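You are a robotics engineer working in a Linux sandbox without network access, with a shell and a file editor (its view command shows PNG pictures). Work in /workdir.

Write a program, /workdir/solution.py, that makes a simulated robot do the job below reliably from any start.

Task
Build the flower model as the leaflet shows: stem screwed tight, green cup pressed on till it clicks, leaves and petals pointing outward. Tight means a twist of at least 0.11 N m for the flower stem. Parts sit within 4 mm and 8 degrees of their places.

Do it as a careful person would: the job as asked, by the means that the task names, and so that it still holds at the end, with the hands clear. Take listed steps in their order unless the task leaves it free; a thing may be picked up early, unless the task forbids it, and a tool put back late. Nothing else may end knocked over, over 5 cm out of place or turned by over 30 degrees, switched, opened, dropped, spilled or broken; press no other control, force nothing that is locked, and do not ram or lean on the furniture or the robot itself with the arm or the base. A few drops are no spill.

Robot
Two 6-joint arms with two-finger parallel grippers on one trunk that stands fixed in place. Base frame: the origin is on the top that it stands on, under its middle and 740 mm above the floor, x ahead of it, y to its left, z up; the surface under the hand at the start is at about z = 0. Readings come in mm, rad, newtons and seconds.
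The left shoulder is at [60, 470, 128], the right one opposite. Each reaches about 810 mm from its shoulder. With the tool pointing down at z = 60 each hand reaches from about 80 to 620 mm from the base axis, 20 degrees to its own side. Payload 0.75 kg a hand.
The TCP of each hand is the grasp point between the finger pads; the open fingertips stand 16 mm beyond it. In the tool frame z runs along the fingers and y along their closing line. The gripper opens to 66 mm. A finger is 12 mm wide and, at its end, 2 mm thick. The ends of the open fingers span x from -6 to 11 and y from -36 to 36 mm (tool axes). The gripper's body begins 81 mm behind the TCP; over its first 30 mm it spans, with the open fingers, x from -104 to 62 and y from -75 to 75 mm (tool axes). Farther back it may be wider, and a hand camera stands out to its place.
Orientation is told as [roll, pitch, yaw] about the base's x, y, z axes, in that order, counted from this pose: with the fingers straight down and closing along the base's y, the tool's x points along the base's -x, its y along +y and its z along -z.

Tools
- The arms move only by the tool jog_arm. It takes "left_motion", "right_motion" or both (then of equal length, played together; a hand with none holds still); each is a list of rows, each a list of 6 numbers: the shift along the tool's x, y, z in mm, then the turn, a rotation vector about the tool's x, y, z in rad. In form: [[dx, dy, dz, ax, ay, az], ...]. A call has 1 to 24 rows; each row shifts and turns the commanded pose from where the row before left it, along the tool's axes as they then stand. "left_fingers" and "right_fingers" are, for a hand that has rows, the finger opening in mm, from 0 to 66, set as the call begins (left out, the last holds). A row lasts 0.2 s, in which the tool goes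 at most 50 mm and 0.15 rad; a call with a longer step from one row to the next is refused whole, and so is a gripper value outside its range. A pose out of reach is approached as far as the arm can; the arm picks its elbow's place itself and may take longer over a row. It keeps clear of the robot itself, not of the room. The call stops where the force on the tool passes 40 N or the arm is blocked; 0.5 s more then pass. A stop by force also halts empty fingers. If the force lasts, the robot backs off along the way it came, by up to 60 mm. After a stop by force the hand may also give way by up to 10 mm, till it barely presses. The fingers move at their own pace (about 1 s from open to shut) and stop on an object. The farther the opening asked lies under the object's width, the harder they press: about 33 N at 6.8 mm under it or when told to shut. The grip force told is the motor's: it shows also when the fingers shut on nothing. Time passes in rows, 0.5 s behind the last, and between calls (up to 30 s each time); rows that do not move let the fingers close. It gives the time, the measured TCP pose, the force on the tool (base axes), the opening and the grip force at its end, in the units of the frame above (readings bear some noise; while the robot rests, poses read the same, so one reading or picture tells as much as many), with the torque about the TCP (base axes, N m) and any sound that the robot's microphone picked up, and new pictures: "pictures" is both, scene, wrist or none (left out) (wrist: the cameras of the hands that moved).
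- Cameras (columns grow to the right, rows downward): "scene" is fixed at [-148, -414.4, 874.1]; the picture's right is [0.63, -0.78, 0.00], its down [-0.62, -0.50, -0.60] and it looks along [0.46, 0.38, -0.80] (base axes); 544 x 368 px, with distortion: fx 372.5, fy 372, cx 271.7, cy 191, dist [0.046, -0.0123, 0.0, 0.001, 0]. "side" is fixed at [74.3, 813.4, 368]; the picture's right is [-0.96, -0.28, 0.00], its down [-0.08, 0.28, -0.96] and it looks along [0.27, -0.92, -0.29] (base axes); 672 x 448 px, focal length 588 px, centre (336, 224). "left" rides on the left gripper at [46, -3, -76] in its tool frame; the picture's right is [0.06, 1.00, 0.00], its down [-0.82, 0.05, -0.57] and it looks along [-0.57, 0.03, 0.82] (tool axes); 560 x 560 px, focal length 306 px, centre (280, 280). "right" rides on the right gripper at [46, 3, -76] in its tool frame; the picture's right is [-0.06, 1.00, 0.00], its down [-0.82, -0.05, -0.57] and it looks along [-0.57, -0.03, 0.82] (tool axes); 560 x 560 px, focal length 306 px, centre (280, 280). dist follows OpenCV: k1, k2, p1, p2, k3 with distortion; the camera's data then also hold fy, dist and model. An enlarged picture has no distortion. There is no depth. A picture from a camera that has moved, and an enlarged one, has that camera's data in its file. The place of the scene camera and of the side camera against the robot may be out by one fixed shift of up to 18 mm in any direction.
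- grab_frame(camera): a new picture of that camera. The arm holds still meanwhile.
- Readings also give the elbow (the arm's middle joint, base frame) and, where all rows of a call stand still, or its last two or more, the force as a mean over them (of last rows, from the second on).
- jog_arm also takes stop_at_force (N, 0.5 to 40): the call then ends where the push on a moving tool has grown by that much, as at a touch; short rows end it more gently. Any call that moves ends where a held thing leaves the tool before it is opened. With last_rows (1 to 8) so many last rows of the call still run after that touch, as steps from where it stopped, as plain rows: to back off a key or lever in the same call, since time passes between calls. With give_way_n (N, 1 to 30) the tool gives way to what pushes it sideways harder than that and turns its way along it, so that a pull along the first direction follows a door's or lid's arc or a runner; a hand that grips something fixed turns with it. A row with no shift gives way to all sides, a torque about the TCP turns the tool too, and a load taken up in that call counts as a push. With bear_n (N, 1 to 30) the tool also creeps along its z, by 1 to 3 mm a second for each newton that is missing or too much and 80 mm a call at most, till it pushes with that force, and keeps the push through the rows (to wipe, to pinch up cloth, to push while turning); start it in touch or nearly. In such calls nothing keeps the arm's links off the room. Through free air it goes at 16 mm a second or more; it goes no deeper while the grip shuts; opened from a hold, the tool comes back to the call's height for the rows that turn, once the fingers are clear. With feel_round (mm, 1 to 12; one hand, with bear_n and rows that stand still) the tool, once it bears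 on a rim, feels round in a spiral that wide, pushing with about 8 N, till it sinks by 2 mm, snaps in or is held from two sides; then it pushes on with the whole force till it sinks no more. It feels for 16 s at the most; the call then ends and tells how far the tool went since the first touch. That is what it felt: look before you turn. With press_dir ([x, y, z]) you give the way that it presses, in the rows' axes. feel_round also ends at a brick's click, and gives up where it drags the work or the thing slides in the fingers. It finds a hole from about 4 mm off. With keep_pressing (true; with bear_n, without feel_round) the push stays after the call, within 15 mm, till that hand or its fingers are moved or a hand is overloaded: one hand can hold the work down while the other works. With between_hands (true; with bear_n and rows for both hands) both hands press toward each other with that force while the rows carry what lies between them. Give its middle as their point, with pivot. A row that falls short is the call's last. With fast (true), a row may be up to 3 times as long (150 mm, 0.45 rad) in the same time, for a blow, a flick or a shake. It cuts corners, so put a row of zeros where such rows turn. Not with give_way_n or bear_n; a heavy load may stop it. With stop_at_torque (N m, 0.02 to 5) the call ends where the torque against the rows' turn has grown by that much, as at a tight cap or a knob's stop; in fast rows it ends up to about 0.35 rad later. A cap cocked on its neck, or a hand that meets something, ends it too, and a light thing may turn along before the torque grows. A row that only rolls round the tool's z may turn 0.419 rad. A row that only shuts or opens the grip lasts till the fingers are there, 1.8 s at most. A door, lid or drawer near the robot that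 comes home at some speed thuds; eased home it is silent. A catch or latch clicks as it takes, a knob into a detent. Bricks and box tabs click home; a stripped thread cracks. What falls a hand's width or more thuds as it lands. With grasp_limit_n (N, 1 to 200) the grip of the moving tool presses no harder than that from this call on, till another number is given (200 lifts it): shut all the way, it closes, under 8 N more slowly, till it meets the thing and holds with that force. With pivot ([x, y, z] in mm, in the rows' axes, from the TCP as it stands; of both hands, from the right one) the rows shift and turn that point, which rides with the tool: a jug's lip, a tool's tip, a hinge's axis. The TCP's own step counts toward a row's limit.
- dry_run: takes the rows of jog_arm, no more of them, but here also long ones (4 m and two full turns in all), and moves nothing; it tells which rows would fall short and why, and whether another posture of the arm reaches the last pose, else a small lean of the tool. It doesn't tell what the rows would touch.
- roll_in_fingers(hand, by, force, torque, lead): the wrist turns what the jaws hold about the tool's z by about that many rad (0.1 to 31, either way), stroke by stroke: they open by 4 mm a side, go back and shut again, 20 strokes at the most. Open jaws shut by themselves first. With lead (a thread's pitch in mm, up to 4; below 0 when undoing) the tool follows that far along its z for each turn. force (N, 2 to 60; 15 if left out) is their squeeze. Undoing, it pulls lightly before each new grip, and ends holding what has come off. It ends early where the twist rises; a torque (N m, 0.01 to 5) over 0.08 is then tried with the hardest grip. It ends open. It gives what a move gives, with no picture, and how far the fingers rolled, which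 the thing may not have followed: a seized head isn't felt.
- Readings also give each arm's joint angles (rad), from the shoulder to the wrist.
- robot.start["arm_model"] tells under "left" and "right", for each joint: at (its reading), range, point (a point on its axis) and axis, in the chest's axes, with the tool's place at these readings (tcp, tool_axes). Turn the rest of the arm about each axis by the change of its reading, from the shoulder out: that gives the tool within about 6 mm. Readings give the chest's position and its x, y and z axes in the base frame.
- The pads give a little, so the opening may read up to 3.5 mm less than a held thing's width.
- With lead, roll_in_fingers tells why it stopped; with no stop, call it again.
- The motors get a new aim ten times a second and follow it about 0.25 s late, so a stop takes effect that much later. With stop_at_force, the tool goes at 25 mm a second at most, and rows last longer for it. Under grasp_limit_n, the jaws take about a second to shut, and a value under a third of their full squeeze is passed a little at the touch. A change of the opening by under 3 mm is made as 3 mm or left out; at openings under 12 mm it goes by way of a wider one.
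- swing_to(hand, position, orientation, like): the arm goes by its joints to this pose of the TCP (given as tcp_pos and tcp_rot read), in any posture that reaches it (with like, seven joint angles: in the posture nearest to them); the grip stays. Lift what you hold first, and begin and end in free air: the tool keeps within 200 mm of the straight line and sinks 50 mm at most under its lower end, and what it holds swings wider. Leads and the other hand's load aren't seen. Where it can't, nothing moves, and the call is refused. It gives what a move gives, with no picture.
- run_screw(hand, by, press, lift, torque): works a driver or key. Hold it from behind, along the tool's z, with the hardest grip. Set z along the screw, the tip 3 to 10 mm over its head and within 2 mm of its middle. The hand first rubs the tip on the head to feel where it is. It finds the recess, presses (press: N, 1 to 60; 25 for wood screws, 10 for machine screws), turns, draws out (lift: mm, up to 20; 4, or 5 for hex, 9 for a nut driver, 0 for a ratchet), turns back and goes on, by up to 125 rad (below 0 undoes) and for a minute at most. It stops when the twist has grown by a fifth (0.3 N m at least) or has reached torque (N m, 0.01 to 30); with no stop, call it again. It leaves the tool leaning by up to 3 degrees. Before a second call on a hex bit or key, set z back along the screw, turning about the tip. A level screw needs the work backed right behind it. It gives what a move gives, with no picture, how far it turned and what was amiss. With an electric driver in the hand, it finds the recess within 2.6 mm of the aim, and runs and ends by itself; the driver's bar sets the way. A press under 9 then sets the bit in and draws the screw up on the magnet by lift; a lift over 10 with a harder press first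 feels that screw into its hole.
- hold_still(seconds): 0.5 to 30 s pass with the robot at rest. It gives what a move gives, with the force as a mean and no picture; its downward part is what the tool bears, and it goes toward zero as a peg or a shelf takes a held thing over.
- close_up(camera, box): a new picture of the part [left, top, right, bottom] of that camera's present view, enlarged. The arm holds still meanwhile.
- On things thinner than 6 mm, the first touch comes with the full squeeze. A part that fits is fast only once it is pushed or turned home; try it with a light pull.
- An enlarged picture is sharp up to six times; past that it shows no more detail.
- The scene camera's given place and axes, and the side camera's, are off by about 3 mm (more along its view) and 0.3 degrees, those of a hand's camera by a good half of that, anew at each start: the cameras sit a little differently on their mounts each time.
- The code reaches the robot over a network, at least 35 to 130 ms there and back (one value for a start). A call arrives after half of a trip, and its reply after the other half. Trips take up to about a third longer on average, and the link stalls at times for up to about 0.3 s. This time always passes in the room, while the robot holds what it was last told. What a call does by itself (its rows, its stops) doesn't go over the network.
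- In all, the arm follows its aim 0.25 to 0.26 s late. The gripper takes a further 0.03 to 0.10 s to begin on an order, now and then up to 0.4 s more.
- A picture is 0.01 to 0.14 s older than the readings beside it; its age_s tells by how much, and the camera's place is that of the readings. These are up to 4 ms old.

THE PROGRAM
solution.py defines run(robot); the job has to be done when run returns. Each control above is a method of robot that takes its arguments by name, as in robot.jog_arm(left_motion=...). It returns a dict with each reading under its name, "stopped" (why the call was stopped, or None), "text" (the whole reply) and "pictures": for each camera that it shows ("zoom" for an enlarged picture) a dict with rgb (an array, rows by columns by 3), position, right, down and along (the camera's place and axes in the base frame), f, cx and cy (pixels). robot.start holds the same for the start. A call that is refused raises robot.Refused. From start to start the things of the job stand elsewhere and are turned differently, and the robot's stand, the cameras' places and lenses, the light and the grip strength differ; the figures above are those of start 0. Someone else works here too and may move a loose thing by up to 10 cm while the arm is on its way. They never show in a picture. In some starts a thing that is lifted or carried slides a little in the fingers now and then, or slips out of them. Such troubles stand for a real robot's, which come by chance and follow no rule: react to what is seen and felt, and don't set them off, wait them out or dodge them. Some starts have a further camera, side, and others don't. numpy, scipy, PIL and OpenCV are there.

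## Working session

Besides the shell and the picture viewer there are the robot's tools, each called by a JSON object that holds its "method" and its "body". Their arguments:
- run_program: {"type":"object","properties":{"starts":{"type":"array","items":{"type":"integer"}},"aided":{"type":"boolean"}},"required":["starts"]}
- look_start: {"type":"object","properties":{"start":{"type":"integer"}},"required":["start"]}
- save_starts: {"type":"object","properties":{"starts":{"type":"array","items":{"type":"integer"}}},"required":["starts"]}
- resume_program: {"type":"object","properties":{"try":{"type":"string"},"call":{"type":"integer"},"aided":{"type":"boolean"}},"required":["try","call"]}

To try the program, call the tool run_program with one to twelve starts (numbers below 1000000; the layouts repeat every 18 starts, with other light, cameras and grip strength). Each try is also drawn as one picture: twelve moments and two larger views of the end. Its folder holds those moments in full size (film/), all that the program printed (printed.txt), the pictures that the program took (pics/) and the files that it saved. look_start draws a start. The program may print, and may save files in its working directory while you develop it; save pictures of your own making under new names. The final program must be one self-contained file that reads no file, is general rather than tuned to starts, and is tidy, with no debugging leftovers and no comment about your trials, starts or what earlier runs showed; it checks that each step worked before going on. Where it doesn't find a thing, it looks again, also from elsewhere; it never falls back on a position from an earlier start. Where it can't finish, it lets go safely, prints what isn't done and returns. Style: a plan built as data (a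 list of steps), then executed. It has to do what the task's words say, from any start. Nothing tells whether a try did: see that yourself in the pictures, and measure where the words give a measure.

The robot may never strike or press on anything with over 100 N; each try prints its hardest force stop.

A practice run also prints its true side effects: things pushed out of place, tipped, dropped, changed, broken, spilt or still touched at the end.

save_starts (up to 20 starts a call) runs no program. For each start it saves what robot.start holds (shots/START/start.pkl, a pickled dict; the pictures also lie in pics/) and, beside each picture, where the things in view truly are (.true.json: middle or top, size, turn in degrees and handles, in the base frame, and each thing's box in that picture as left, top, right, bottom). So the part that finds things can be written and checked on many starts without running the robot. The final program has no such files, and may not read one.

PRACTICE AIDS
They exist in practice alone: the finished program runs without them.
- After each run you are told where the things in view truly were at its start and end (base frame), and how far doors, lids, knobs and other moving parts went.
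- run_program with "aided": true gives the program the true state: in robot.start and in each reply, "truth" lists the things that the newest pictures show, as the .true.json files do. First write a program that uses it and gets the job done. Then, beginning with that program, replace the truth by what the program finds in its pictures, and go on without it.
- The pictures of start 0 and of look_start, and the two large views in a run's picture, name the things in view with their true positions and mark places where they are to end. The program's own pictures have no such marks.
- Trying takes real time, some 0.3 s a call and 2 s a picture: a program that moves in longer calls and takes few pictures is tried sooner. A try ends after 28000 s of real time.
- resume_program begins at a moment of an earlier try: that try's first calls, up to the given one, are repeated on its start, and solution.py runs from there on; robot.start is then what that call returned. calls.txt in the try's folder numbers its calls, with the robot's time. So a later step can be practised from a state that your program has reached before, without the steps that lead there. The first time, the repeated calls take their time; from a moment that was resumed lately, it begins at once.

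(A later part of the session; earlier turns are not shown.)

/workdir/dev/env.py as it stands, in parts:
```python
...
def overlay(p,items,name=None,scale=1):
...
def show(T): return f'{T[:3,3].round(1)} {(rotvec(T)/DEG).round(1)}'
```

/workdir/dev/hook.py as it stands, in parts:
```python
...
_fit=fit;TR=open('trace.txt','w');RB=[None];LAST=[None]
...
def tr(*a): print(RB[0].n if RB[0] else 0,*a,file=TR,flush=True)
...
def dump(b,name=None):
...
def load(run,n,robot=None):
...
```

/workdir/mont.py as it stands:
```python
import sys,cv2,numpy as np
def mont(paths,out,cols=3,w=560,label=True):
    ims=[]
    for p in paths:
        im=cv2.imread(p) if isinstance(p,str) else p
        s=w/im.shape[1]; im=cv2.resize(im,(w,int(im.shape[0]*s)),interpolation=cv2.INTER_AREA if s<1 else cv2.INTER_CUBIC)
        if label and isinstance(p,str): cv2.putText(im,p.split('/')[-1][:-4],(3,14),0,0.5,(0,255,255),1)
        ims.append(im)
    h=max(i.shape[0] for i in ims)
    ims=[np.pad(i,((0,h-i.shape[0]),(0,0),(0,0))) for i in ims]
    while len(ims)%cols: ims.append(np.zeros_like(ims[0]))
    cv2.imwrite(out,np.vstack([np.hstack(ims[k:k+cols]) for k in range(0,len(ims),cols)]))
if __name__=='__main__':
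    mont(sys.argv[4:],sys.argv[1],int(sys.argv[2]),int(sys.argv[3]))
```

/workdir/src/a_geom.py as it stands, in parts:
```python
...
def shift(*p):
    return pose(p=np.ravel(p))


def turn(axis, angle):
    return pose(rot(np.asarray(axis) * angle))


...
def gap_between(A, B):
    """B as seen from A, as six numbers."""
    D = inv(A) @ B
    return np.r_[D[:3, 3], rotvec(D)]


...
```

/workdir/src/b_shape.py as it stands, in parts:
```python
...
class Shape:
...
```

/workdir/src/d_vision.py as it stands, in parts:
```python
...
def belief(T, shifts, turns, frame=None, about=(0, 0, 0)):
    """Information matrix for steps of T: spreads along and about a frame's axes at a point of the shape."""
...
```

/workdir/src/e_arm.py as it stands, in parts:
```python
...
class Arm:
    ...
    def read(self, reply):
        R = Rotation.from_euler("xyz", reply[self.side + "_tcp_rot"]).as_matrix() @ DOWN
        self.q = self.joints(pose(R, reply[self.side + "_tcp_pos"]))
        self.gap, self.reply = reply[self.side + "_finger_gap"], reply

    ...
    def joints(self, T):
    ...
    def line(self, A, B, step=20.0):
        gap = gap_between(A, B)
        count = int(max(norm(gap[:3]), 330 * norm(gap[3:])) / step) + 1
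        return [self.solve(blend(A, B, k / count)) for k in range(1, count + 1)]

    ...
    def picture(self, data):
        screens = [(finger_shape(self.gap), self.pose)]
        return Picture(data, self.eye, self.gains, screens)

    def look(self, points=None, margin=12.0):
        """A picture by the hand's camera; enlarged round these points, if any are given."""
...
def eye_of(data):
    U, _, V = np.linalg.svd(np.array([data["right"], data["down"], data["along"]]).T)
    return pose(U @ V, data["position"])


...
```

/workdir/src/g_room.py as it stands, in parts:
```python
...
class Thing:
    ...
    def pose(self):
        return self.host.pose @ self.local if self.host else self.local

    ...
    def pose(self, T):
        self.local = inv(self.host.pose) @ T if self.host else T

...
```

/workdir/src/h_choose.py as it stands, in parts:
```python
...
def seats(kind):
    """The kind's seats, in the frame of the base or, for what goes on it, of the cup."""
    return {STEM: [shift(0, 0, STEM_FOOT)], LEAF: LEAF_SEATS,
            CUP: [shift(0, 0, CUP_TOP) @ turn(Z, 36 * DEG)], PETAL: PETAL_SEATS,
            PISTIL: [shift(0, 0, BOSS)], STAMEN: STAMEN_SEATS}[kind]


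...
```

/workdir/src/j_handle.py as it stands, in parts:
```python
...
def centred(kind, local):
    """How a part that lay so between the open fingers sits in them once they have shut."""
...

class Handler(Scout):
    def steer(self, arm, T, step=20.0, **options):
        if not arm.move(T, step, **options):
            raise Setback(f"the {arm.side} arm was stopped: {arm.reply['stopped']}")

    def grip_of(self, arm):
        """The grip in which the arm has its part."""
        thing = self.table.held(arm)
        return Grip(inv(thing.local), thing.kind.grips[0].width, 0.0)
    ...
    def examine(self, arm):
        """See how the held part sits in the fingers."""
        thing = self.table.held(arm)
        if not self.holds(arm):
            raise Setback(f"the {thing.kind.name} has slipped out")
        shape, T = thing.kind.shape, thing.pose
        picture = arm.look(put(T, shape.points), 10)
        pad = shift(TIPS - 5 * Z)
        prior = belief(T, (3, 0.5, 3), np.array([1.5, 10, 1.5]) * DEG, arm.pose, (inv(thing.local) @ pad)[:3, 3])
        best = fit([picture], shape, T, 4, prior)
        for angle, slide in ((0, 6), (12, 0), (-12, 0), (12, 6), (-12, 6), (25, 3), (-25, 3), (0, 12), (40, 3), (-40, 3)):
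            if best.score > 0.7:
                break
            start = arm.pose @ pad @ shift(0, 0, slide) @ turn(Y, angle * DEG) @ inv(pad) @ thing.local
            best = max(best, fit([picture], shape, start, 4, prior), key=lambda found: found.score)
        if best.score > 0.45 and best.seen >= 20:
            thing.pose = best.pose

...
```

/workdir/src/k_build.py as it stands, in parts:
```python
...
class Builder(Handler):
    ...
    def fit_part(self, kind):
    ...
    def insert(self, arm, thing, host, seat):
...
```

```bash
cd /workdir; rm -f v/*.png; R=runs/025_start0; python3 mont.py v/a.png 3 520 $R/o0201_leaf.jpg $R/o0205_leaf.jpg $R/o0219_leaf.jpg $R/o0224_leaf.jpg $R/o0228_leaf.jpg $R/o0245_leaf.jpg; cat $R/calls.log | cut -c1-220 | sed -n 1,60p
```

```text
196 t=280.9 jog_arm {'right_motion': 17, 'right_fingers': 32.0} pos [461.7, -305.1, 83.9] F [-7.6, -3.3, -0.5] M [-0.11, 0.18, 0.03] gap 31.1 0.1 | 
197 t=None grab_frame {'camera': 'right'} 
198 t=None close_up {'camera': 'right', 'box': [134, 142, 433, 441]} 
199 t=281.9 jog_arm {'right_motion': 1, 'right_fingers': 32.0} pos [459.8, -302.3, 87.6] F [-6.7, -2.5, -2.2] M [0.11, -0.13, -0.06] gap 31.1 0.0 | 
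200 t=283.2 jog_arm {'right_motion': 3} pos [460.8, -301.7, 62.2] F [2.3, 0.8, 3.4] M [-0.12, 0.21, 0.02] gap 31.1 0.0 | 
201 t=None close_up {'camera': 'right', 'box': [112, 161, 449, 498]} 
202 t=284.7 jog_arm {'right_motion': 4} pos [460.2, -301.4, 44.2] F [2.0, 1.1, 3.1] M [0.03, 0.18, -0.02] gap 31.1 0.1 | 
203 t=285.7 jog_arm {'right_motion': 1, 'grasp_limit_n': 200, 'right_fingers': 0.0} pos [459.9, -301.8, 43.2] F [-3.0, -1.1, 3.7] M [0.05, -0.16, -0.03] gap 13.0 33.5 | 
204 t=287.5 jog_arm {'right_motion': 6} pos [458.9, -301.6, 72.2] F [0.7, 0.7, -5.9] M [0.12, -0.16, -0.04] gap 13.0 32.8 | 
205 t=None close_up {'camera': 'right', 'box': [88, 166, 478, 556]} 
206 t=293.2 jog_arm {'right_motion': 24} pos [109.3, -168.9, 95.9] F [0.5, 1.5, 3.2] M [-0.12, 0.08, -0.01] gap 13.0 33.3 | 
207 t=294.0 jog_arm {'right_motion': 1} pos [109.5, -169.1, 61.2] F [0.7, 1.8, 2.5] M [-0.15, 0.11, 0.0] gap 13.0 32.6 | 
208 t=295.4 jog_arm {'right_motion': 4} pos [110.4, -168.0, 35.8] F [0.3, 2.0, 2.3] M [-0.19, 0.05, 0.08] gap 13.0 33.5 | 
209 t=296.4 jog_arm {'right_motion': 2} pos [110.4, -168.1, 30.5] F [1.1, 1.6, 3.4] M [-0.23, 0.0, 0.1] gap 13.0 33.3 | 
210 t=297.6 jog_arm {'right_motion': 1, 'right_fingers': 32.0} pos [110.1, -168.7, 29.2] F [-1.8, -3.4, 2.1] M [0.09, -0.06, -0.02] gap 31.9 0.1 | 
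211 t=299.3 jog_arm {'right_motion': 6} pos [125.5, -147.7, 66.0] F [-3.7, -7.6, 1.3] M [0.16, -0.02, -0.02] gap 31.9 0.0 | 
212 t=None close_up {'camera': 'right', 'box': [127, 131, 444, 448]} 
213 t=303.1 jog_arm {'right_motion': 15} pos [356.5, -495.7, 329.4] F [0.4, -0.2, -4.0] M [0.08, -0.19, 0.01] gap 31.9 0.1 | 
214 t=308.5 jog_arm {'left_motion': 21, 'left_fingers': 32.0} pos [119.7, -142.7, 55.2] F [-0.5, 1.3, 3.0] M [0.04, -0.02, -0.03] gap 32.1 0.1 | 
215 t=None grab_frame {'camera': 'left'} 
216 t=None close_up {'camera': 'left', 'box': [177, 0, 459, 282]} 
217 t=309.6 jog_arm {'left_motion': 1, 'left_fingers': 32.0} pos [128.9, -138.5, 55.6] F [3.3, -12.1, -4.0] M [-0.05, -0.19, 0.11] gap 32.1 0.0 | 
218 t=310.7 jog_arm {'left_motion': 3} pos [112.6, -156.7, 41.5] F [-2.6, 9.9, 2.0] M [0.08, 0.18, -0.17] gap 32.1 0.1 | 
219 t=None close_up {'camera': 'left', 'box': [136, 0, 560, 424]} 
220 t=311.6 jog_arm {'left_motion': 1} pos [114.1, -155.8, 38.0] F [-3.6, 8.7, 2.1] M [-0.08, 0.0, 0.15] gap 32.1 0.0 | 
221 t=313.0 jog_arm {'left_motion': 4} pos [106.4, -166.9, 25.3] F [-1.0, 9.6, 1.7] M [0.07, 0.01, -0.21] gap 32.1 0.1 | 
222 t=314.0 jog_arm {'left_motion': 1, 'grasp_limit_n': 200, 'left_fingers': 0.0} pos [107.2, -167.8, 26.4] F [-2.3, 9.8, 2.1] M [-0.08, 0.01, 0.17] gap 12.4 32.7 | 
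223 t=315.6 jog_arm {'left_motion': 5} pos [107.1, -168.6, 54.9] F [-0.3, -1.9, -6.0] M [-0.16, -0.01, 0.19] gap 12.4 33.2 | 
224 t=None close_up {'camera': 'left', 'box': [10, 0, 560, 550]} 
225 t=319.7 jog_arm {'left_motion': 16} pos [357.9, 28.8, 83.8] F [-0.5, -1.9, 3.1] M [0.13, 0.12, 0.02] gap 12.4 33.4 | 
226 t=None close_up {'camera': 'left', 'box': [113, 80, 424, 391]} 
227 t=320.6 jog_arm {'left_motion': 1} pos [353.8, 25.3, 83.6] F [-6.6, 9.2, -1.5] M [-0.19, -0.06, 0.02] gap 12.4 32.6 | 
228 t=None close_up {'camera': 'left', 'box': [91, 0, 560, 469]} 
229 t=321.9 jog_arm {'left_motion': 3} pos [354.5, 26.3, 74.4] F [7.7, -12.6, -0.2] M [0.1, 0.18, 0.01] gap 12.4 32.8 | 
230 t=322.7 jog_arm {'left_motion': 1} pos [355.2, 26.1, 75.5] F [-6.9, 9.3, -1.4] M [-0.09, -0.18, -0.01] gap 12.4 33.0 | 
231 t=323.5 jog_arm {'left_motion': 1} pos [354.8, 26.4, 74.8] F [7.7, -11.8, -1.1] M [0.08, -0.01, -0.02] gap 12.4 33.0 | 
232 t=324.3 jog_arm {'left_motion': 1} pos [355.1, 27.1, 74.5] F [8.8, -13.3, -0.2] M [0.13, 0.2, -0.01] gap 12.4 33.4 | 
233 t=325.7 jog_arm {'left_motion': 4} pos [354.9, 28.3, 66.0] F [0.0, -0.7, 2.9] M [0.16, 0.18, 0.01] gap 12.4 32.4 | 
234 t=326.8 jog_arm {'left_motion': 2} pos [354.8, 28.5, 65.8] F [5.4, -10.6, 3.3] M [0.16, 0.17, 0.05] gap 12.4 32.3 | 
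235 t=327.7 jog_arm {'left_motion': 2} pos [354.7, 28.6, 65.8] F [-1.8, 2.0, 11.5] M [0.17, 0.03, 0.01] gap 12.4 33.0 | 
236 t=328.5 jog_arm {'left_motion': 1} pos [354.8, 28.6, 65.7] F [1.4, -1.3, 17.2] M [0.34, 0.17, -0.02] gap 12.4 33.1 | 
237 t=329.3 jog_arm {'left_motion': 1} pos [354.8, 28.5, 65.7] F [0.7, -0.4, 18.7] M [-0.01, 0.11, 0.08] gap 12.4 33.1 | 
238 t=330.3 jog_arm {'left_motion': 2} pos [354.8, 28.4, 65.7] F [-1.7, 3.5, 19.6] M [0.14, -0.01, 0.02] gap 12.4 33.0 | 
239 t=331.3 jog_arm {'left_motion': 2} pos [355.0, 28.5, 65.6] F [0.4, -0.4, 25.2] M [0.05, -0.09, -0.02] gap 12.4 33.1 | 
240 t=332.1 jog_arm {'left_motion': 1} pos [355.1, 28.5, 65.6] F [1.8, -3.8, 30.5] M [0.27, 0.19, -0.02] gap 12.4 33.0 | 
241 t=332.9 jog_arm {'left_motion': 1} pos [355.2, 28.6, 65.3] F [0.2, -2.0, 32.7] M [0.01, -0.07, 0.0] gap 12.4 33.3 | 
242 t=333.6 jog_arm {'left_motion': 1} pos [355.2, 28.5, 65.4] F [-2.6, 2.3, 5.4] M [0.09, 0.08, 0.03] gap 12.4 33.4 | 
243 t=335.0 jog_arm {'left_motion': 1, 'left_fingers': 22.0} pos [355.4, 28.5, 65.4] F [3.9, -5.0, 0.5] M [0.13, 0.18, 0.03] gap 22.4 0.1 | 
244 t=336.6 jog_arm {'left_motion': 5} pos [356.2, 28.7, 100.7] F [1.5, -1.1, -4.2] M [-0.14, -0.17, -0.02] gap 22.4 0.0 | 
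245 t=None close_up {'camera': 'left', 'box': [162, 0, 437, 275]} 
```

View /workdir/v/a.png

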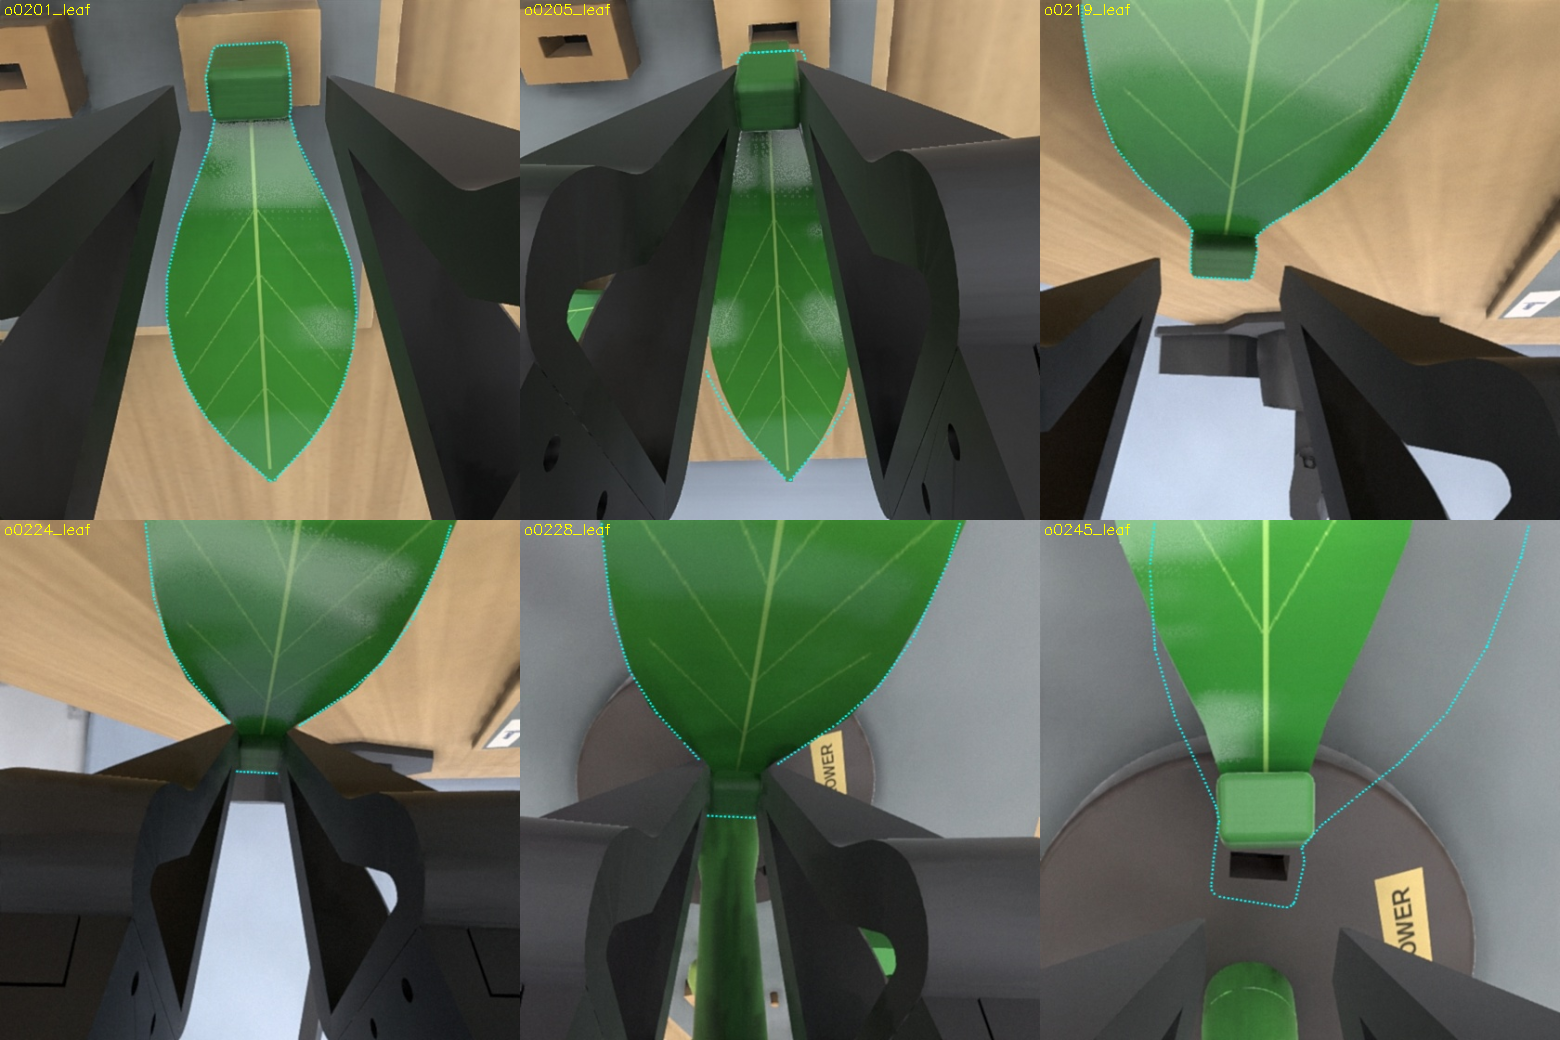

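```bash
cd /workdir; tail -62 runs/025_start0/calls.txt | cut -c1-150 | head -45; cat runs/025_start0/pics/261_zoom.json; cat dev/exp.py | head -40
```

```text
184 260.4 s jog_arm
185 262.6 s jog_arm
186 264.8 s jog_arm
187 266.0 s jog_arm
188 267.2 s jog_arm
189 268.4 s jog_arm
190 269.5 s jog_arm
191 270.7 s jog_arm
192 271.9 s jog_arm
193 273.3 s jog_arm
194 275.2 s jog_arm
195 275.3 s close_up
196 280.9 s jog_arm
197 281.0 s grab_frame
198 281.1 s close_up
199 281.9 s jog_arm
200 283.2 s jog_arm
201 283.3 s close_up
202 284.7 s jog_arm
203 285.7 s jog_arm
204 287.5 s jog_arm
205 287.6 s close_up
206 293.2 s jog_arm
207 294.0 s jog_arm
208 295.4 s jog_arm
209 296.4 s jog_arm
210 297.6 s jog_arm
211 299.3 s jog_arm
212 299.4 s close_up
213 303.1 s jog_arm
214 308.5 s jog_arm
215 308.6 s grab_frame
216 308.7 s close_up
217 309.6 s jog_arm
218 310.7 s jog_arm
219 310.8 s close_up
220 311.6 s jog_arm
221 313.0 s jog_arm
222 314.0 s jog_arm
223 315.6 s jog_arm
224 315.7 s close_up
225 319.7 s jog_arm
226 319.8 s close_up
227 320.6 s jog_arm
228 320.7 s close_up
{"position": [152.0, -93.5, 71.0], "right": [0.8572, -0.5147, -0.0173], "down": [-0.0466, -0.111, 0.9927], "along": [-0.5129, -0.8501, -0.1192], "f": 311.9, "cx": 274.9, "cy": 285.1, "age_s": 0.044}exec(open('/workdir/dev/env.py').read())
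def multi(P,S,T0,yaws=(0,),reach=10,good=0.6,spread=12,pr=None):
    best=None
    for dx in((0,0),(1,0),(-1,0),(0,1),(0,-1),(1,1),(-1,1),(1,-1),(-1,-1)):
        for a in yaws:
            T=shift(dx[0]*spread,dx[1]*spread,0)@T0@turn(Z,a*DEG)
            r=fit([P],S,T,reach,pr(T) if pr else belief(T,15,0.08,about=S.middle))
            if best is None or r.score*min(r.seen,100)>best.score*min(best.seen,100): best=r
            if best.score>good: return best
    return best
def keep(name,P,T,arm=None):
    pickle.dump(dict(rgb=np.clip(P.rgb,0,255).astype(np.uint8),f=P.f,cx=P.centre[0],cy=P.centre[1],eye=P.eye,T=T,screens=[(round(float(s.points[0,1]),2),t) for s,t in P.screens],hand=arm and (arm.pose,arm.gap)),open(f'/workdir/dev/views/{name}.pkl','wb'))
```

```bash
cd /workdir; cat > solution.py <<'EOF'
exec(open('/workdir/dev/hook.py').read())
def tl(r,n='leaf'):
    return [(t['centre'],t.get('tilt'),t.get('yaw')) for t in r['truth'] if n in t['name']] if 'truth' in r and isinstance(r['truth'],list) else r.get('truth')
def run(robot):
    r=robot.grab_frame(camera='left');print(type(r['truth']),str(r['truth'])[:1500])
    r=robot.jog_arm(left_motion=[[0]*6],left_fingers=0,grasp_limit_n=200,pictures='both');print(r['left_tcp_pos'],tl(r))
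    r=robot.jog_arm(left_motion=[[-4,0,-3,0,0,0]]*6,pictures='both');print(r['left_tcp_pos'],tl(r))
EOF
```

```text
(no output)
```

{"method": "resume_program", "body": {"try": "025_start0", "call": 221, "aided": true}}

```text
start 0: the program ran to its end; ended at 316 s after 3 calls; force stops 0; side effects: flower leaf1 is still touched; picture: runs/026_start0/film.png
truly, at the start (base frame, mm): flower model base middle [338.0, -11.0, 26.0], turned 87.0 degrees; model petal middle [213.0, 347.0, 5.0], turned 25.0 degrees; model petal middle [345.0, 284.0, 35.0], turned -90.0 degrees; model petal middle [430.0, 284.0, 35.0], turned -90.0 degrees; model petal middle [300.0, 164.0, 35.0], turned -90.0 degrees; model petal middle [390.0, 164.0, 35.0], turned -90.0 degrees; model leaf middle [460.0, -340.0, 41.0], turned -90.0 degrees; model leaf middle [341.0, -431.0, 3.0], turned -166.0 degrees; model stamen middle [253.0, -195.0, 44.0], turned -90.0 degrees; model stamen middle [253.0, -237.0, 44.0], turned -90.0 degrees; model stamen middle [253.0, -279.0, 44.0], turned -90.0 degrees; model stamen middle [253.0, -321.0, 44.0], turned -90.0 degrees; model stamen middle [253.0, -363.0, 44.0], turned -90.0 degrees; model pistil middle [278.0, -137.0, 47.0], turned 37.0 degrees; flower stem middle [305.0, -230.0, 67.0], turned -90.0 degrees; sepal cup middle [400.0, -195.0, 34.0], turned -90.0 degrees
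truly, at the end (base frame, mm): flower model base middle [338.0, -11.0, 26.0], turned 86.0 degrees; model petal middle [213.0, 347.0, 5.0], turned 25.0 degrees; model petal middle [345.0, 284.0, 35.0], turned -90.0 degrees; model petal middle [430.0, 284.0, 35.0], turned -90.0 degrees; model petal middle [300.0, 164.0, 35.0], turned -90.0 degrees; model petal middle [390.0, 164.0, 35.0], turned -90.0 degrees; model leaf middle [125.0, -137.0, 13.0], turned 59.0 degrees; model leaf middle [341.0, -431.0, 3.0], turned -166.0 degrees; model stamen middle [253.0, -195.0, 44.0], turned -90.0 degrees; model stamen middle [253.0, -237.0, 44.0], turned -90.0 degrees; model stamen middle [253.0, -279.0, 44.0], turned -90.0 degrees; model stamen middle [253.0, -321.0, 44.0], turned -90.0 degrees; model stamen middle [253.0, -363.0, 44.0], turned -90.0 degrees; model pistil middle [278.0, -137.0, 47.0], turned 37.0 degrees; flower stem middle [338.0, -11.0, 91.0], turned -149.0 degrees; sepal cup middle [400.0, -195.0, 34.0], turned -90.0 degrees
<class 'list'> [{'name': 'flower model base', 'centre': [338.0, -11.0, 26.0], 'size': [132.0, 132.0, 36.0], 'yaw': 86.0, 'tilt': 0, 'foot_top_z': [8.0, 44.0]}, {'name': 'model petal', 'centre': [213.0, 347.0, 5.0], 'size': [92.0, 62.0, 55.0], 'yaw': 25.0, 'tilt': 33, 'foot_top_z': [-48.0, 58.0]}, {'name': 'model petal', 'centre': [345.0, 284.0, 35.0], 'size': [92.0, 62.0, 55.0], 'yaw': -90.0, 'tilt': 3, 'foot_top_z': [5.0, 64.0]}, {'name': 'model petal', 'centre': [430.0, 284.0, 35.0], 'size': [92.0, 62.0, 55.0], 'yaw': -90.0, 'tilt': 3, 'foot_top_z': [5.0, 64.0]}, {'name': 'model petal', 'centre': [300.0, 164.0, 35.0], 'size': [92.0, 62.0, 55.0], 'yaw': -90.0, 'tilt': 3, 'foot_top_z': [5.0, 64.0]}, {'name': 'model petal', 'centre': [390.0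, 164.0, 35.0], 'size': [92.0, 62.0, 55.0], 'yaw': -90.0, 'tilt': 3, 'foot_top_z': [5.0, 64.0]}, {'name': 'model leaf', 'centre': [128.0, -138.0, 3.0], 'size': [100.0, 44.0, 68.0], 'yaw': 58.0, 'tilt': 35, 'foot_top_z': [-53.0, 60.0]}, {'name': 'model leaf', 'centre': [341.0, -431.0, 3.0], 'size': [100.0, 44.0, 68.0], 'yaw': -166.0, 'tilt': 35, 'foot_top_z': [-53.0, 60.0]}, {'name': 'model stamen', 'centre': [253.0, -195.0, 44.0], 'size': [14.0, 14.0, 70.0], 'yaw': -90.0, 'tilt': 0, 'foot_top_z': [9.0, 79.0]}, {'name': 'model stamen', 'centre': [253.0, -237.0, 44.0], 'size': [14.0, 14.0, 70.0], 'yaw': -90.0, 'tilt': 0, 'foot_top_z': [9.0, 79.0]}, {'name': 'model stamen', 'centre': [253.0, -279.0, 44.0], 'size': [14.0, 14.0, 70.0], 'yaw': -90.0, 'tilt': 0, 
[107.0, -167.6, 25.8] [([128.0, -138.0, 3.0], 35, 58.0), ([341.0, -431.0, 3.0], 35, -166.0)]
[104.5, -167.5, 34.6] [([125.0, -137.0, 13.0], 34, 59.0), ([341.0, -431.0, 3.0], 35, -166.0)]
```

```bash
mkdir -p /tmp/w; cd /tmp/w; cat > /workdir/dev/t_hand.py <<'EOF'
exec(open('/workdir/dev/hook.py').read())
fit=_fit
sys.path.insert(0,'/workdir')
from mont import mont
b=load('025_start0',245)
arm=b.arms[0]
def pic(path):
    j=json.load(open(path[:-4]+'.json'));j['rgb']=cv2.imread(path)[...,::-1].copy();return j
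R='/workdir/runs/025_start0/pics/'
# work in the tool frame
d0=pic(R+'256_zoom.png');d1=pic(R+'261_zoom.png')
print(d0['position'],d1['position'])
EOF
python3 /workdir/dev/t_hand.py; cd /workdir; python3 - <<'EOF'
import json,glob
for f in sorted(glob.glob('/workdir/runs/025_start0/pics/*.json')):
    j=json.load(open(f));print(f[-14:],j['position'],j['f'],j['cx'],j['cy'])
EOF
```

```text
[158.4, -81.5, 56.6] [152.0, -93.5, 71.0]
/230_zoom.json [301.6, 13.4, 261.5] 1151.4 285.6 657.7
232_right.json [469.3, -265.7, 163.6] 306.4 280.0 280.0
/233_zoom.json [469.4, -265.7, 163.6] 573.8 273.4 258.5
/236_zoom.json [469.3, -261.9, 140.4] 509.1 279.2 197.7
/240_zoom.json [467.3, -260.8, 150.9] 439.9 275.7 163.7
/248_zoom.json [126.1, -139.0, 154.5] 541.2 270.3 263.2
/251_left.json [166.1, -68.2, 70.6] 306.4 280.0 280.0
/252_zoom.json [166.3, -68.0, 70.2] 608.4 204.5 556.0
/256_zoom.json [158.4, -81.5, 56.6] 404.6 190.2 369.8
/261_zoom.json [152.0, -93.5, 71.0] 311.9 274.9 285.1
/263_zoom.json [372.8, 77.2, 156.2] 551.6 300.7 360.1
/265_zoom.json [369.5, 72.5, 156.9] 365.8 225.7 334.3
/283_zoom.json [370.7, 77.0, 173.9] 623.9 240.3 570.2
```

```bash
cd /tmp/w; cat >> /workdir/dev/t_hand.py <<'EOF'
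class F: pass
r=F();r.start=pickle.load(open('/workdir/runs/025_start0/start.pkl','rb'));a0=Arm(r,'left')
print('mount change',gap_between(a0.mount,arm.mount))
def at(d,gap):
    arm.q=arm.joints(eye_of(d)@inv(a0.mount));arm.gap=gap;return arm.picture(d)
p0=at(d0,32.1);T0=shift(102.5,-178.4,10.9)@turn(Z,58*DEG)@turn(Y,34.8*DEG)
f0=fit([p0],LEAF.shape,T0,3);print(show(f0.pose),f0.score,f0.seen)
print('sd',np.sqrt(np.diag(np.linalg.inv(f0.information)))*[1,1,1,57,57,57])
p1=at(d1,12.4);T1=shift(-0.1,-0.8,28.5)@f0.pose
pad=shift(TIPS-5*Z);loc=inv(arm.pose)@T1;print('local',show(loc),'centred',show(centred(LEAF,loc)))
T1=arm.pose@centred(LEAF,loc)
prior=belief(T1,(3,0.5,3),np.array([1.5,10,1.5])*DEG,arm.pose,(inv(loc)@pad)[:3,3])
ims=[overlay(p0,[(LEAF.shape,f0.pose)],scale=1.4),overlay(p1,[(LEAF.shape,T1)],scale=1.4)]
for reach in (4,2,1):
    f1=fit([p1],LEAF.shape,T1,reach,prior);print(reach,f1.score,f1.seen,gap_between(T1,f1.pose)*[1,1,1,57,57,57],'sd',np.sqrt(np.diag(np.linalg.inv(f1.information)))*[1,1,1,57,57,57])
mont(ims,'/workdir/v/a.png',2,780)
EOF
python3 /workdir/dev/t_hand.py
```

```text
[158.4, -81.5, 56.6] [152.0, -93.5, 71.0]
mount change [-1.18 -0.5   1.09  0.    0.    0.  ]
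[ 103.4 -178.1   10.9] [-17.9  31.6  55.9] 0.9980002882972447 194
sd [0.09 0.11 0.19 0.29 0.2  0.18]
local [ 6.9 -0.3 21.6] [-178.4   -0.3   21.9] centred [ 6.9 -0.  21.6] [-178.7   -0.    22. ]
4 0.8317605028441077 161 [-7.33  0.09 -2.78  0.99 10.14 -1.13] sd [0.14 0.31 0.33 0.58 0.34 0.56]
2 0.3822739932138523 171 [-4.2  -0.01 -0.34  0.33  8.71 -0.83] sd [1.12 0.43 1.47 1.27 0.43 0.6 ]
1 0.3815175360729325 170 [-3.83 -0.09 -1.11  0.03  7.46 -0.83] sd [1.19 0.42 1.54 1.28 0.51 0.56]
```

View /workdir/v/a.png

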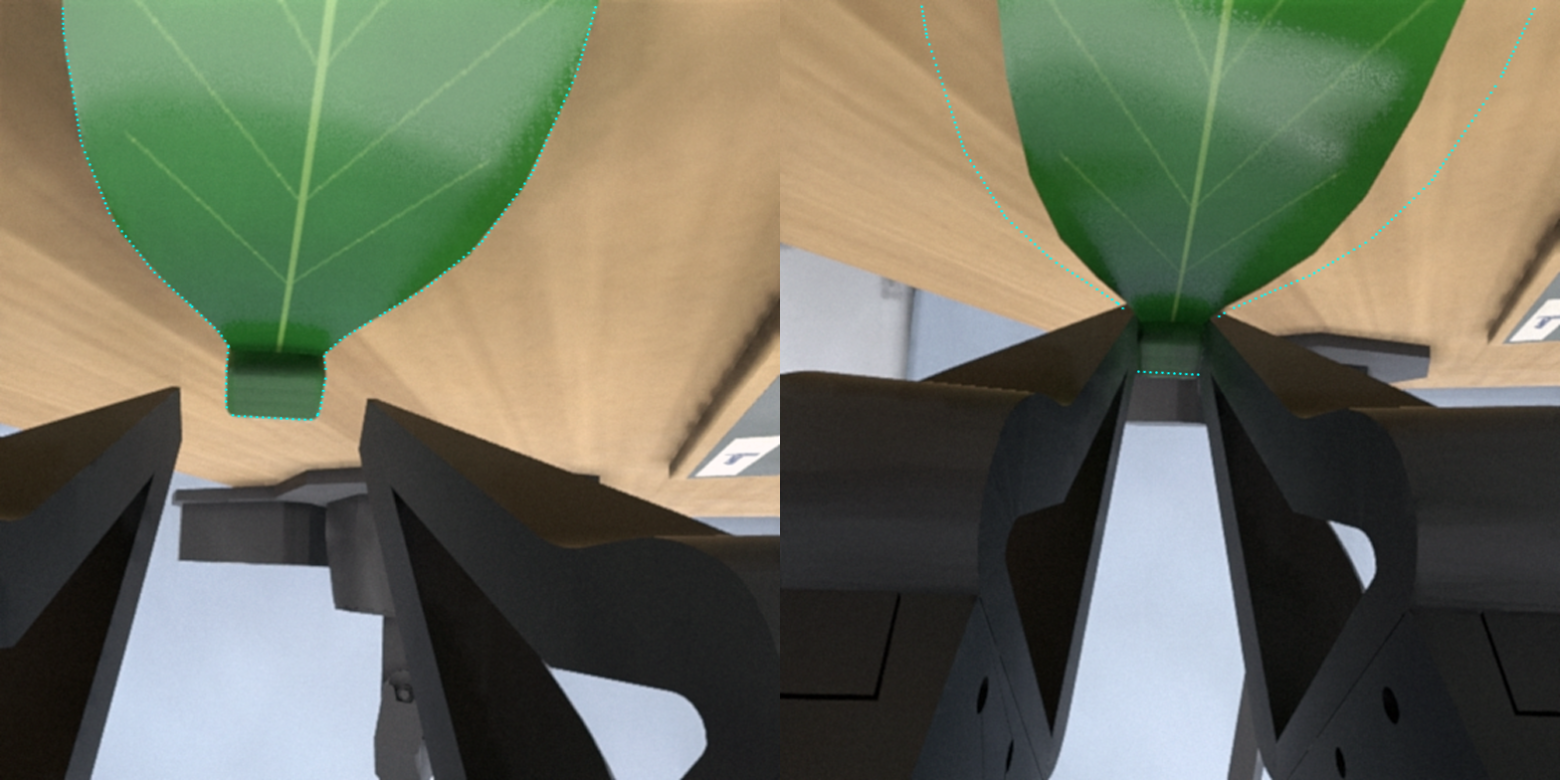

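```bash
cd /workdir; cat > solution.py <<'EOF'
def tl(r,n='leaf'):
    return [(t['centre'],t.get('tilt'),t.get('yaw')) for t in r['truth'] if n in t['name']]
def run(robot):
    r=robot.jog_arm(left_motion=[[0]*6],pictures='both');print(r['left_tcp_pos'],r['left_tcp_rot'],tl(r))
    r=robot.close_up(camera='scene',box=[130,180,230,280])
    r=robot.close_up(camera='side',box=[380,150,492,262])
EOF
```

```text
(no output)
```

{"method": "resume_program", "body": {"try": "025_start0", "call": 223, "aided": true}}

```text
start 0: the program ran to its end; ended at 317 s after 3 calls; force stops 0; side effects: flower leaf1 is still touched; picture: runs/027_start0/film.png
truly, at the start (base frame, mm): flower model base middle [338.0, -11.0, 26.0], turned 87.0 degrees; model petal middle [213.0, 347.0, 5.0], turned 25.0 degrees; model petal middle [345.0, 284.0, 35.0], turned -90.0 degrees; model petal middle [430.0, 284.0, 35.0], turned -90.0 degrees; model petal middle [300.0, 164.0, 35.0], turned -90.0 degrees; model petal middle [390.0, 164.0, 35.0], turned -90.0 degrees; model leaf middle [460.0, -340.0, 41.0], turned -90.0 degrees; model leaf middle [341.0, -431.0, 3.0], turned -166.0 degrees; model stamen middle [253.0, -195.0, 44.0], turned -90.0 degrees; model stamen middle [253.0, -237.0, 44.0], turned -90.0 degrees; model stamen middle [253.0, -279.0, 44.0], turned -90.0 degrees; model stamen middle [253.0, -321.0, 44.0], turned -90.0 degrees; model stamen middle [253.0, -363.0, 44.0], turned -90.0 degrees; model pistil middle [278.0, -137.0, 47.0], turned 37.0 degrees; flower stem middle [305.0, -230.0, 67.0], turned -90.0 degrees; sepal cup middle [400.0, -195.0, 34.0], turned -90.0 degrees
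truly, at the end (base frame, mm): flower model base middle [338.0, -11.0, 26.0], turned 86.0 degrees; model petal middle [213.0, 347.0, 5.0], turned 25.0 degrees; model petal middle [345.0, 284.0, 35.0], turned -90.0 degrees; model petal middle [430.0, 284.0, 35.0], turned -90.0 degrees; model petal middle [300.0, 164.0, 35.0], turned -90.0 degrees; model petal middle [390.0, 164.0, 35.0], turned -90.0 degrees; model leaf middle [128.0, -139.0, 33.0], turned 58.0 degrees; model leaf middle [341.0, -431.0, 3.0], turned -166.0 degrees; model stamen middle [253.0, -195.0, 44.0], turned -90.0 degrees; model stamen middle [253.0, -237.0, 44.0], turned -90.0 degrees; model stamen middle [253.0, -279.0, 44.0], turned -90.0 degrees; model stamen middle [253.0, -321.0, 44.0], turned -90.0 degrees; model stamen middle [253.0, -363.0, 44.0], turned -90.0 degrees; model pistil middle [278.0, -137.0, 47.0], turned 37.0 degrees; flower stem middle [338.0, -11.0, 91.0], turned -149.0 degrees; sepal cup middle [400.0, -195.0, 34.0], turned -90.0 degrees
[107.1, -168.4, 55.4] [0.042, -0.838, -2.183] [([128.0, -139.0, 32.0], 35, 58.0), ([341.0, -431.0, 3.0], 35, -166.0)]
```

```bash
cd /workdir; ls runs/027_start0/pics; rm -f v/*.png; python3 mont.py v/a.png 2 700 $(ls runs/027_start0/pics/*.png | tail -4)
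```

```text
263_left.json
263_left.png
263_scene.json
263_scene.png
264_zoom.json
264_zoom.png
265_zoom.json
265_zoom.png
```

View /workdir/v/a.png

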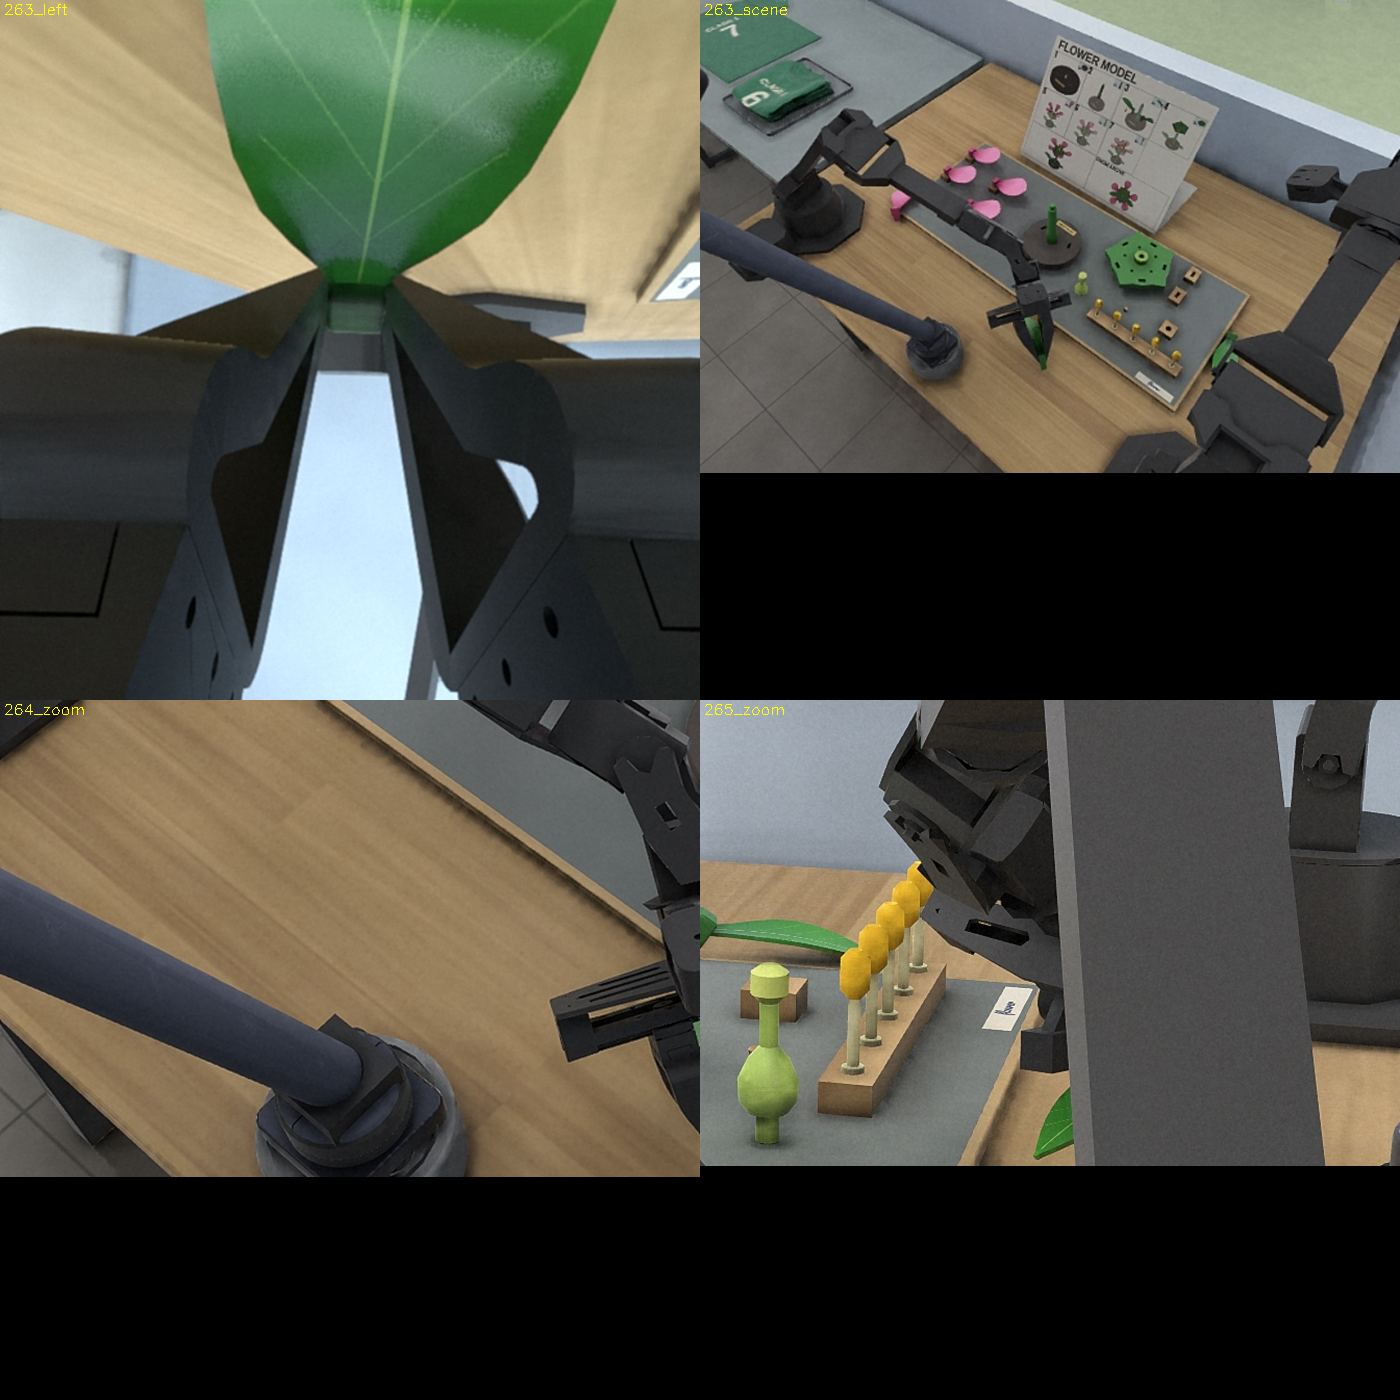

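```bash
cd /tmp/w; python3 - <<'EOF'
s=open('/workdir/dev/t_hand.py').read()
s=s[:s.index('for reach in')]
s+='''
def squashed(shape,k,e=1): return Shape((shape.points*[e,k,e],shape.faces,shape.paint))
for k in (0.62,0.66,0.69,0.72,0.75,0.78,0.82):
    S=squashed(LEAF.shape,k);f1=fit([p1],S,T1,3,prior);print(k,round(f1.score,2),f1.seen,gap_between(T1,f1.pose)*[1,1,1,57,57,57])
ims[0]=overlay(p1,[(squashed(LEAF.shape,0.72),T1)],scale=1.4)
arm=b.arms[1];a0=Arm(r,'right')
p0=at(pic(R+'236_zoom.png'),31.1);T0=shift(460.2,-295.1,22.9)@turn(Z,-90*DEG)@turn(Y,2.9*DEG)
f0=fit([p0],LEAF.shape,T0,3);print(show(f0.pose),f0.score,f0.seen)
p1=at(pic(R+'240_zoom.png'),13);T1=shift(-1,0.2,29)@f0.pose;loc=inv(arm.pose)@T1;T1=arm.pose@centred(LEAF,loc)
prior=belief(T1,(3,0.5,3),np.array([1.5,10,1.5])*DEG,arm.pose,(inv(loc)@pad)[:3,3])
for k in (0.62,0.66,0.69,0.72,0.75,0.78,0.82):
    S=squashed(LEAF.shape,k);f1=fit([p1],S,T1,3,prior);print(k,round(f1.score,2),f1.seen,gap_between(T1,f1.pose)*[1,1,1,57,57,57])
ims[1]=overlay(p1,[(squashed(LEAF.shape,0.74),T1)],scale=1.4)
mont(ims,'/workdir/v/a.png',2,780)
'''
open('/workdir/dev/t_hand.py','w').write(s)
EOF
python3 /workdir/dev/t_hand.py
```

```text
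[158.4, -81.5, 56.6] [152.0, -93.5, 71.0]
mount change [-1.18 -0.5   1.09  0.    0.    0.  ]
[ 103.4 -178.1   10.9] [-17.9  31.6  55.9] 0.9980002882972447 194
sd [0.09 0.11 0.19 0.29 0.2  0.18]
local [ 6.9 -0.3 21.6] [-178.4   -0.3   21.9] centred [ 6.9 -0.  21.6] [-178.7   -0.    22. ]
0.62 0.72 204 [ 1.39 -0.36  2.17 -1.53 -3.11  0.58]
0.66 0.98 197 [ 1.92  0.06  2.41 -0.33 -2.73  0.21]
0.69 0.98 193 [ 1.02  0.14  1.83 -0.36 -1.67 -0.09]
0.72 0.99 184 [ 0.16  0.14  1.25 -0.24 -0.64 -0.2 ]
0.75 0.99 174 [-0.67  0.05  0.7   0.08  0.39 -0.06]
0.78 1.0 171 [-1.51  0.09  0.16  0.17  1.46 -0.24]
0.82 1.0 168 [-2.62  0.1  -0.48  0.37  2.94 -0.37]
[ 459.5 -296.7   21.8] [  2.    2.6 -90.4] 0.8961781616413224 243
0.62 0.38 188 [-1.04 -0.33  4.41 -0.99  1.3  -0.53]
0.66 0.57 160 [-3.68  0.14  8.72  1.9   4.18  0.69]
0.69 0.71 152 [-3.39  0.29  7.68  1.06  3.64  0.16]
0.72 0.81 142 [-2.01  0.18  4.63  0.62  1.75 -0.01]
0.75 0.9 123 [-0.32 -0.02  1.09  0.39 -0.55  0.02]
0.78 0.94 99 [ 0.54 -0.01 -2.08 -0.25 -2.79 -0.36]
0.82 0.88 95 [ 1.2   0.12 -5.92 -1.01 -5.76 -0.92]
```

View /workdir/v/a.png

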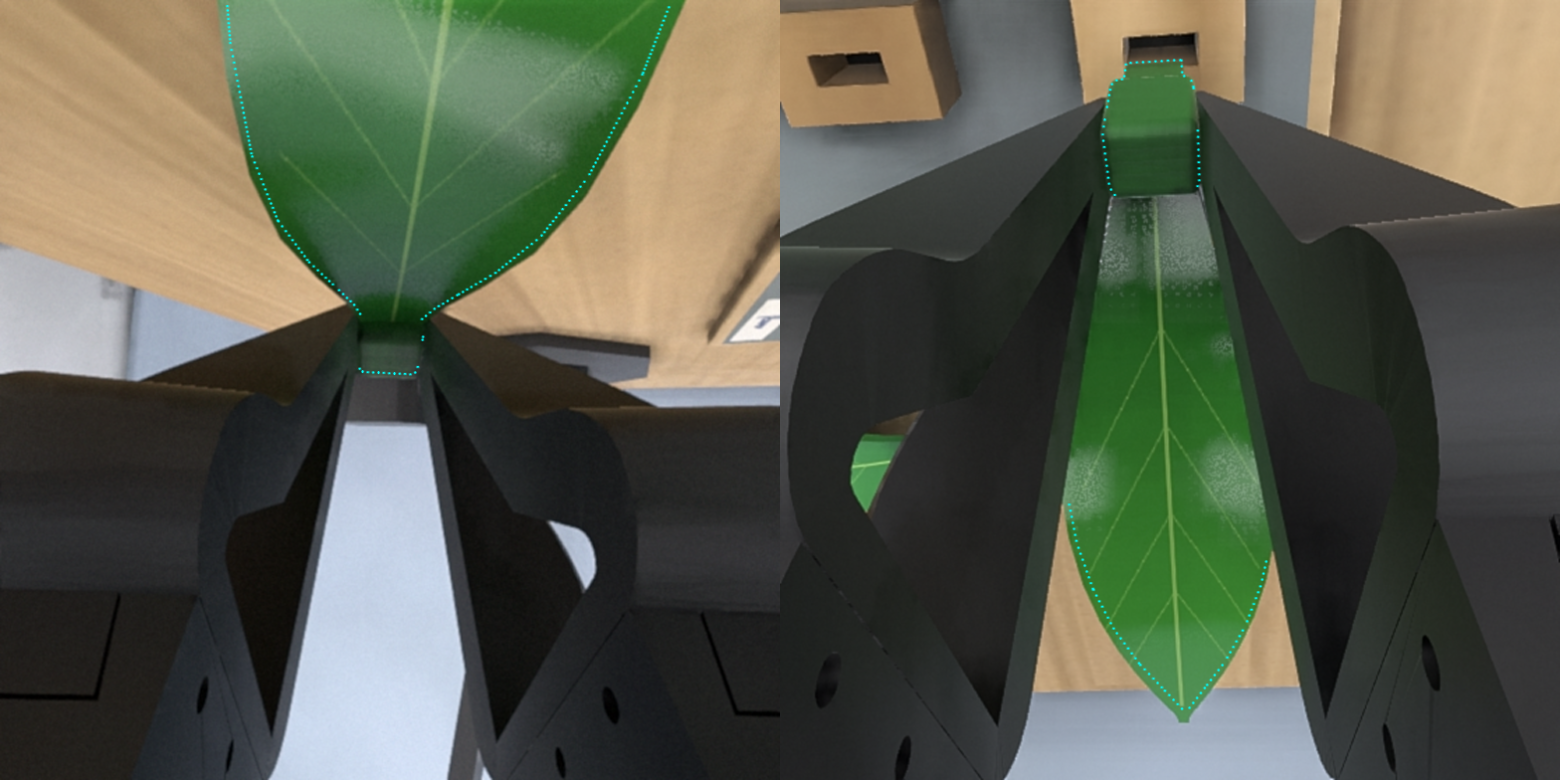

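```bash
cd /workdir; python3 - <<'EOF'
import re
p='src/j_handle.py';s=open(p).read()
s=s.replace('''class Handler(Scout):''','''def squashed(thing, share):
    """The shape of a held part, narrowed to this share along the fingers' closing line."""
    shape, across = thing.kind.shape, thing.local[1]
    points = shape.points - (1 - share) * np.outer(shape.points @ across[:3] + across[3], across[:3])
    return Shape((points, shape.faces, shape.paint))


class Handler(Scout):''')
s=s.replace('''        shape, T = thing.kind.shape, thing.pose
        picture = arm.look(put(T, shape.points), 10)
        pad = shift(TIPS - 5 * Z)
        prior = belief(T, (3, 0.5, 3), np.array([1.5, 10, 1.5]) * DEG, arm.pose, (inv(thing.local) @ pad)[:3, 3])
''','''        shape, T = squashed(thing, 0.75 if thing.kind.period == 360 and arm.gap < 15 else 1), thing.pose
        picture = arm.look(put(T, shape.points), 10)
        pad = shift(TIPS - 5 * Z)
        prior = belief(T, (3, 0.5, 3), np.array([1.5, 10, 1.5]) * DEG, arm.pose, (inv(thing.local) @ pad)[:3, 3])
        for k in (0.7, 0.75, 0.8, 0.85, 0.9, 0.95, 1):
            f = _fit([picture], squashed(thing, k), T, 3, prior)
            tr("    k", k, "gap", arm.gap, round(f.score, 2), f.seen, (gap_between(T, f.pose) * [1, 1, 1, 57, 57, 57]).round(1))
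''')
open(p,'w').write(s)
p='src/e_arm.py';s=open(p).read()
s=re.sub(r'\n +tr\("   settle".*','',s);open(p,'w').write(s)
EOF
cat > solution.py <<'EOF'
exec(open('/workdir/dev/hook.py').read())
def run(robot):
    b=load('023_start0',195,robot);b.table.one(STEM).local=seats(STEM)[0]
    for k in (LEAF,LEAF,CUP):
        b.fit_part(k);dump(b,k.name)
EOF
```

```text
(no output)
```

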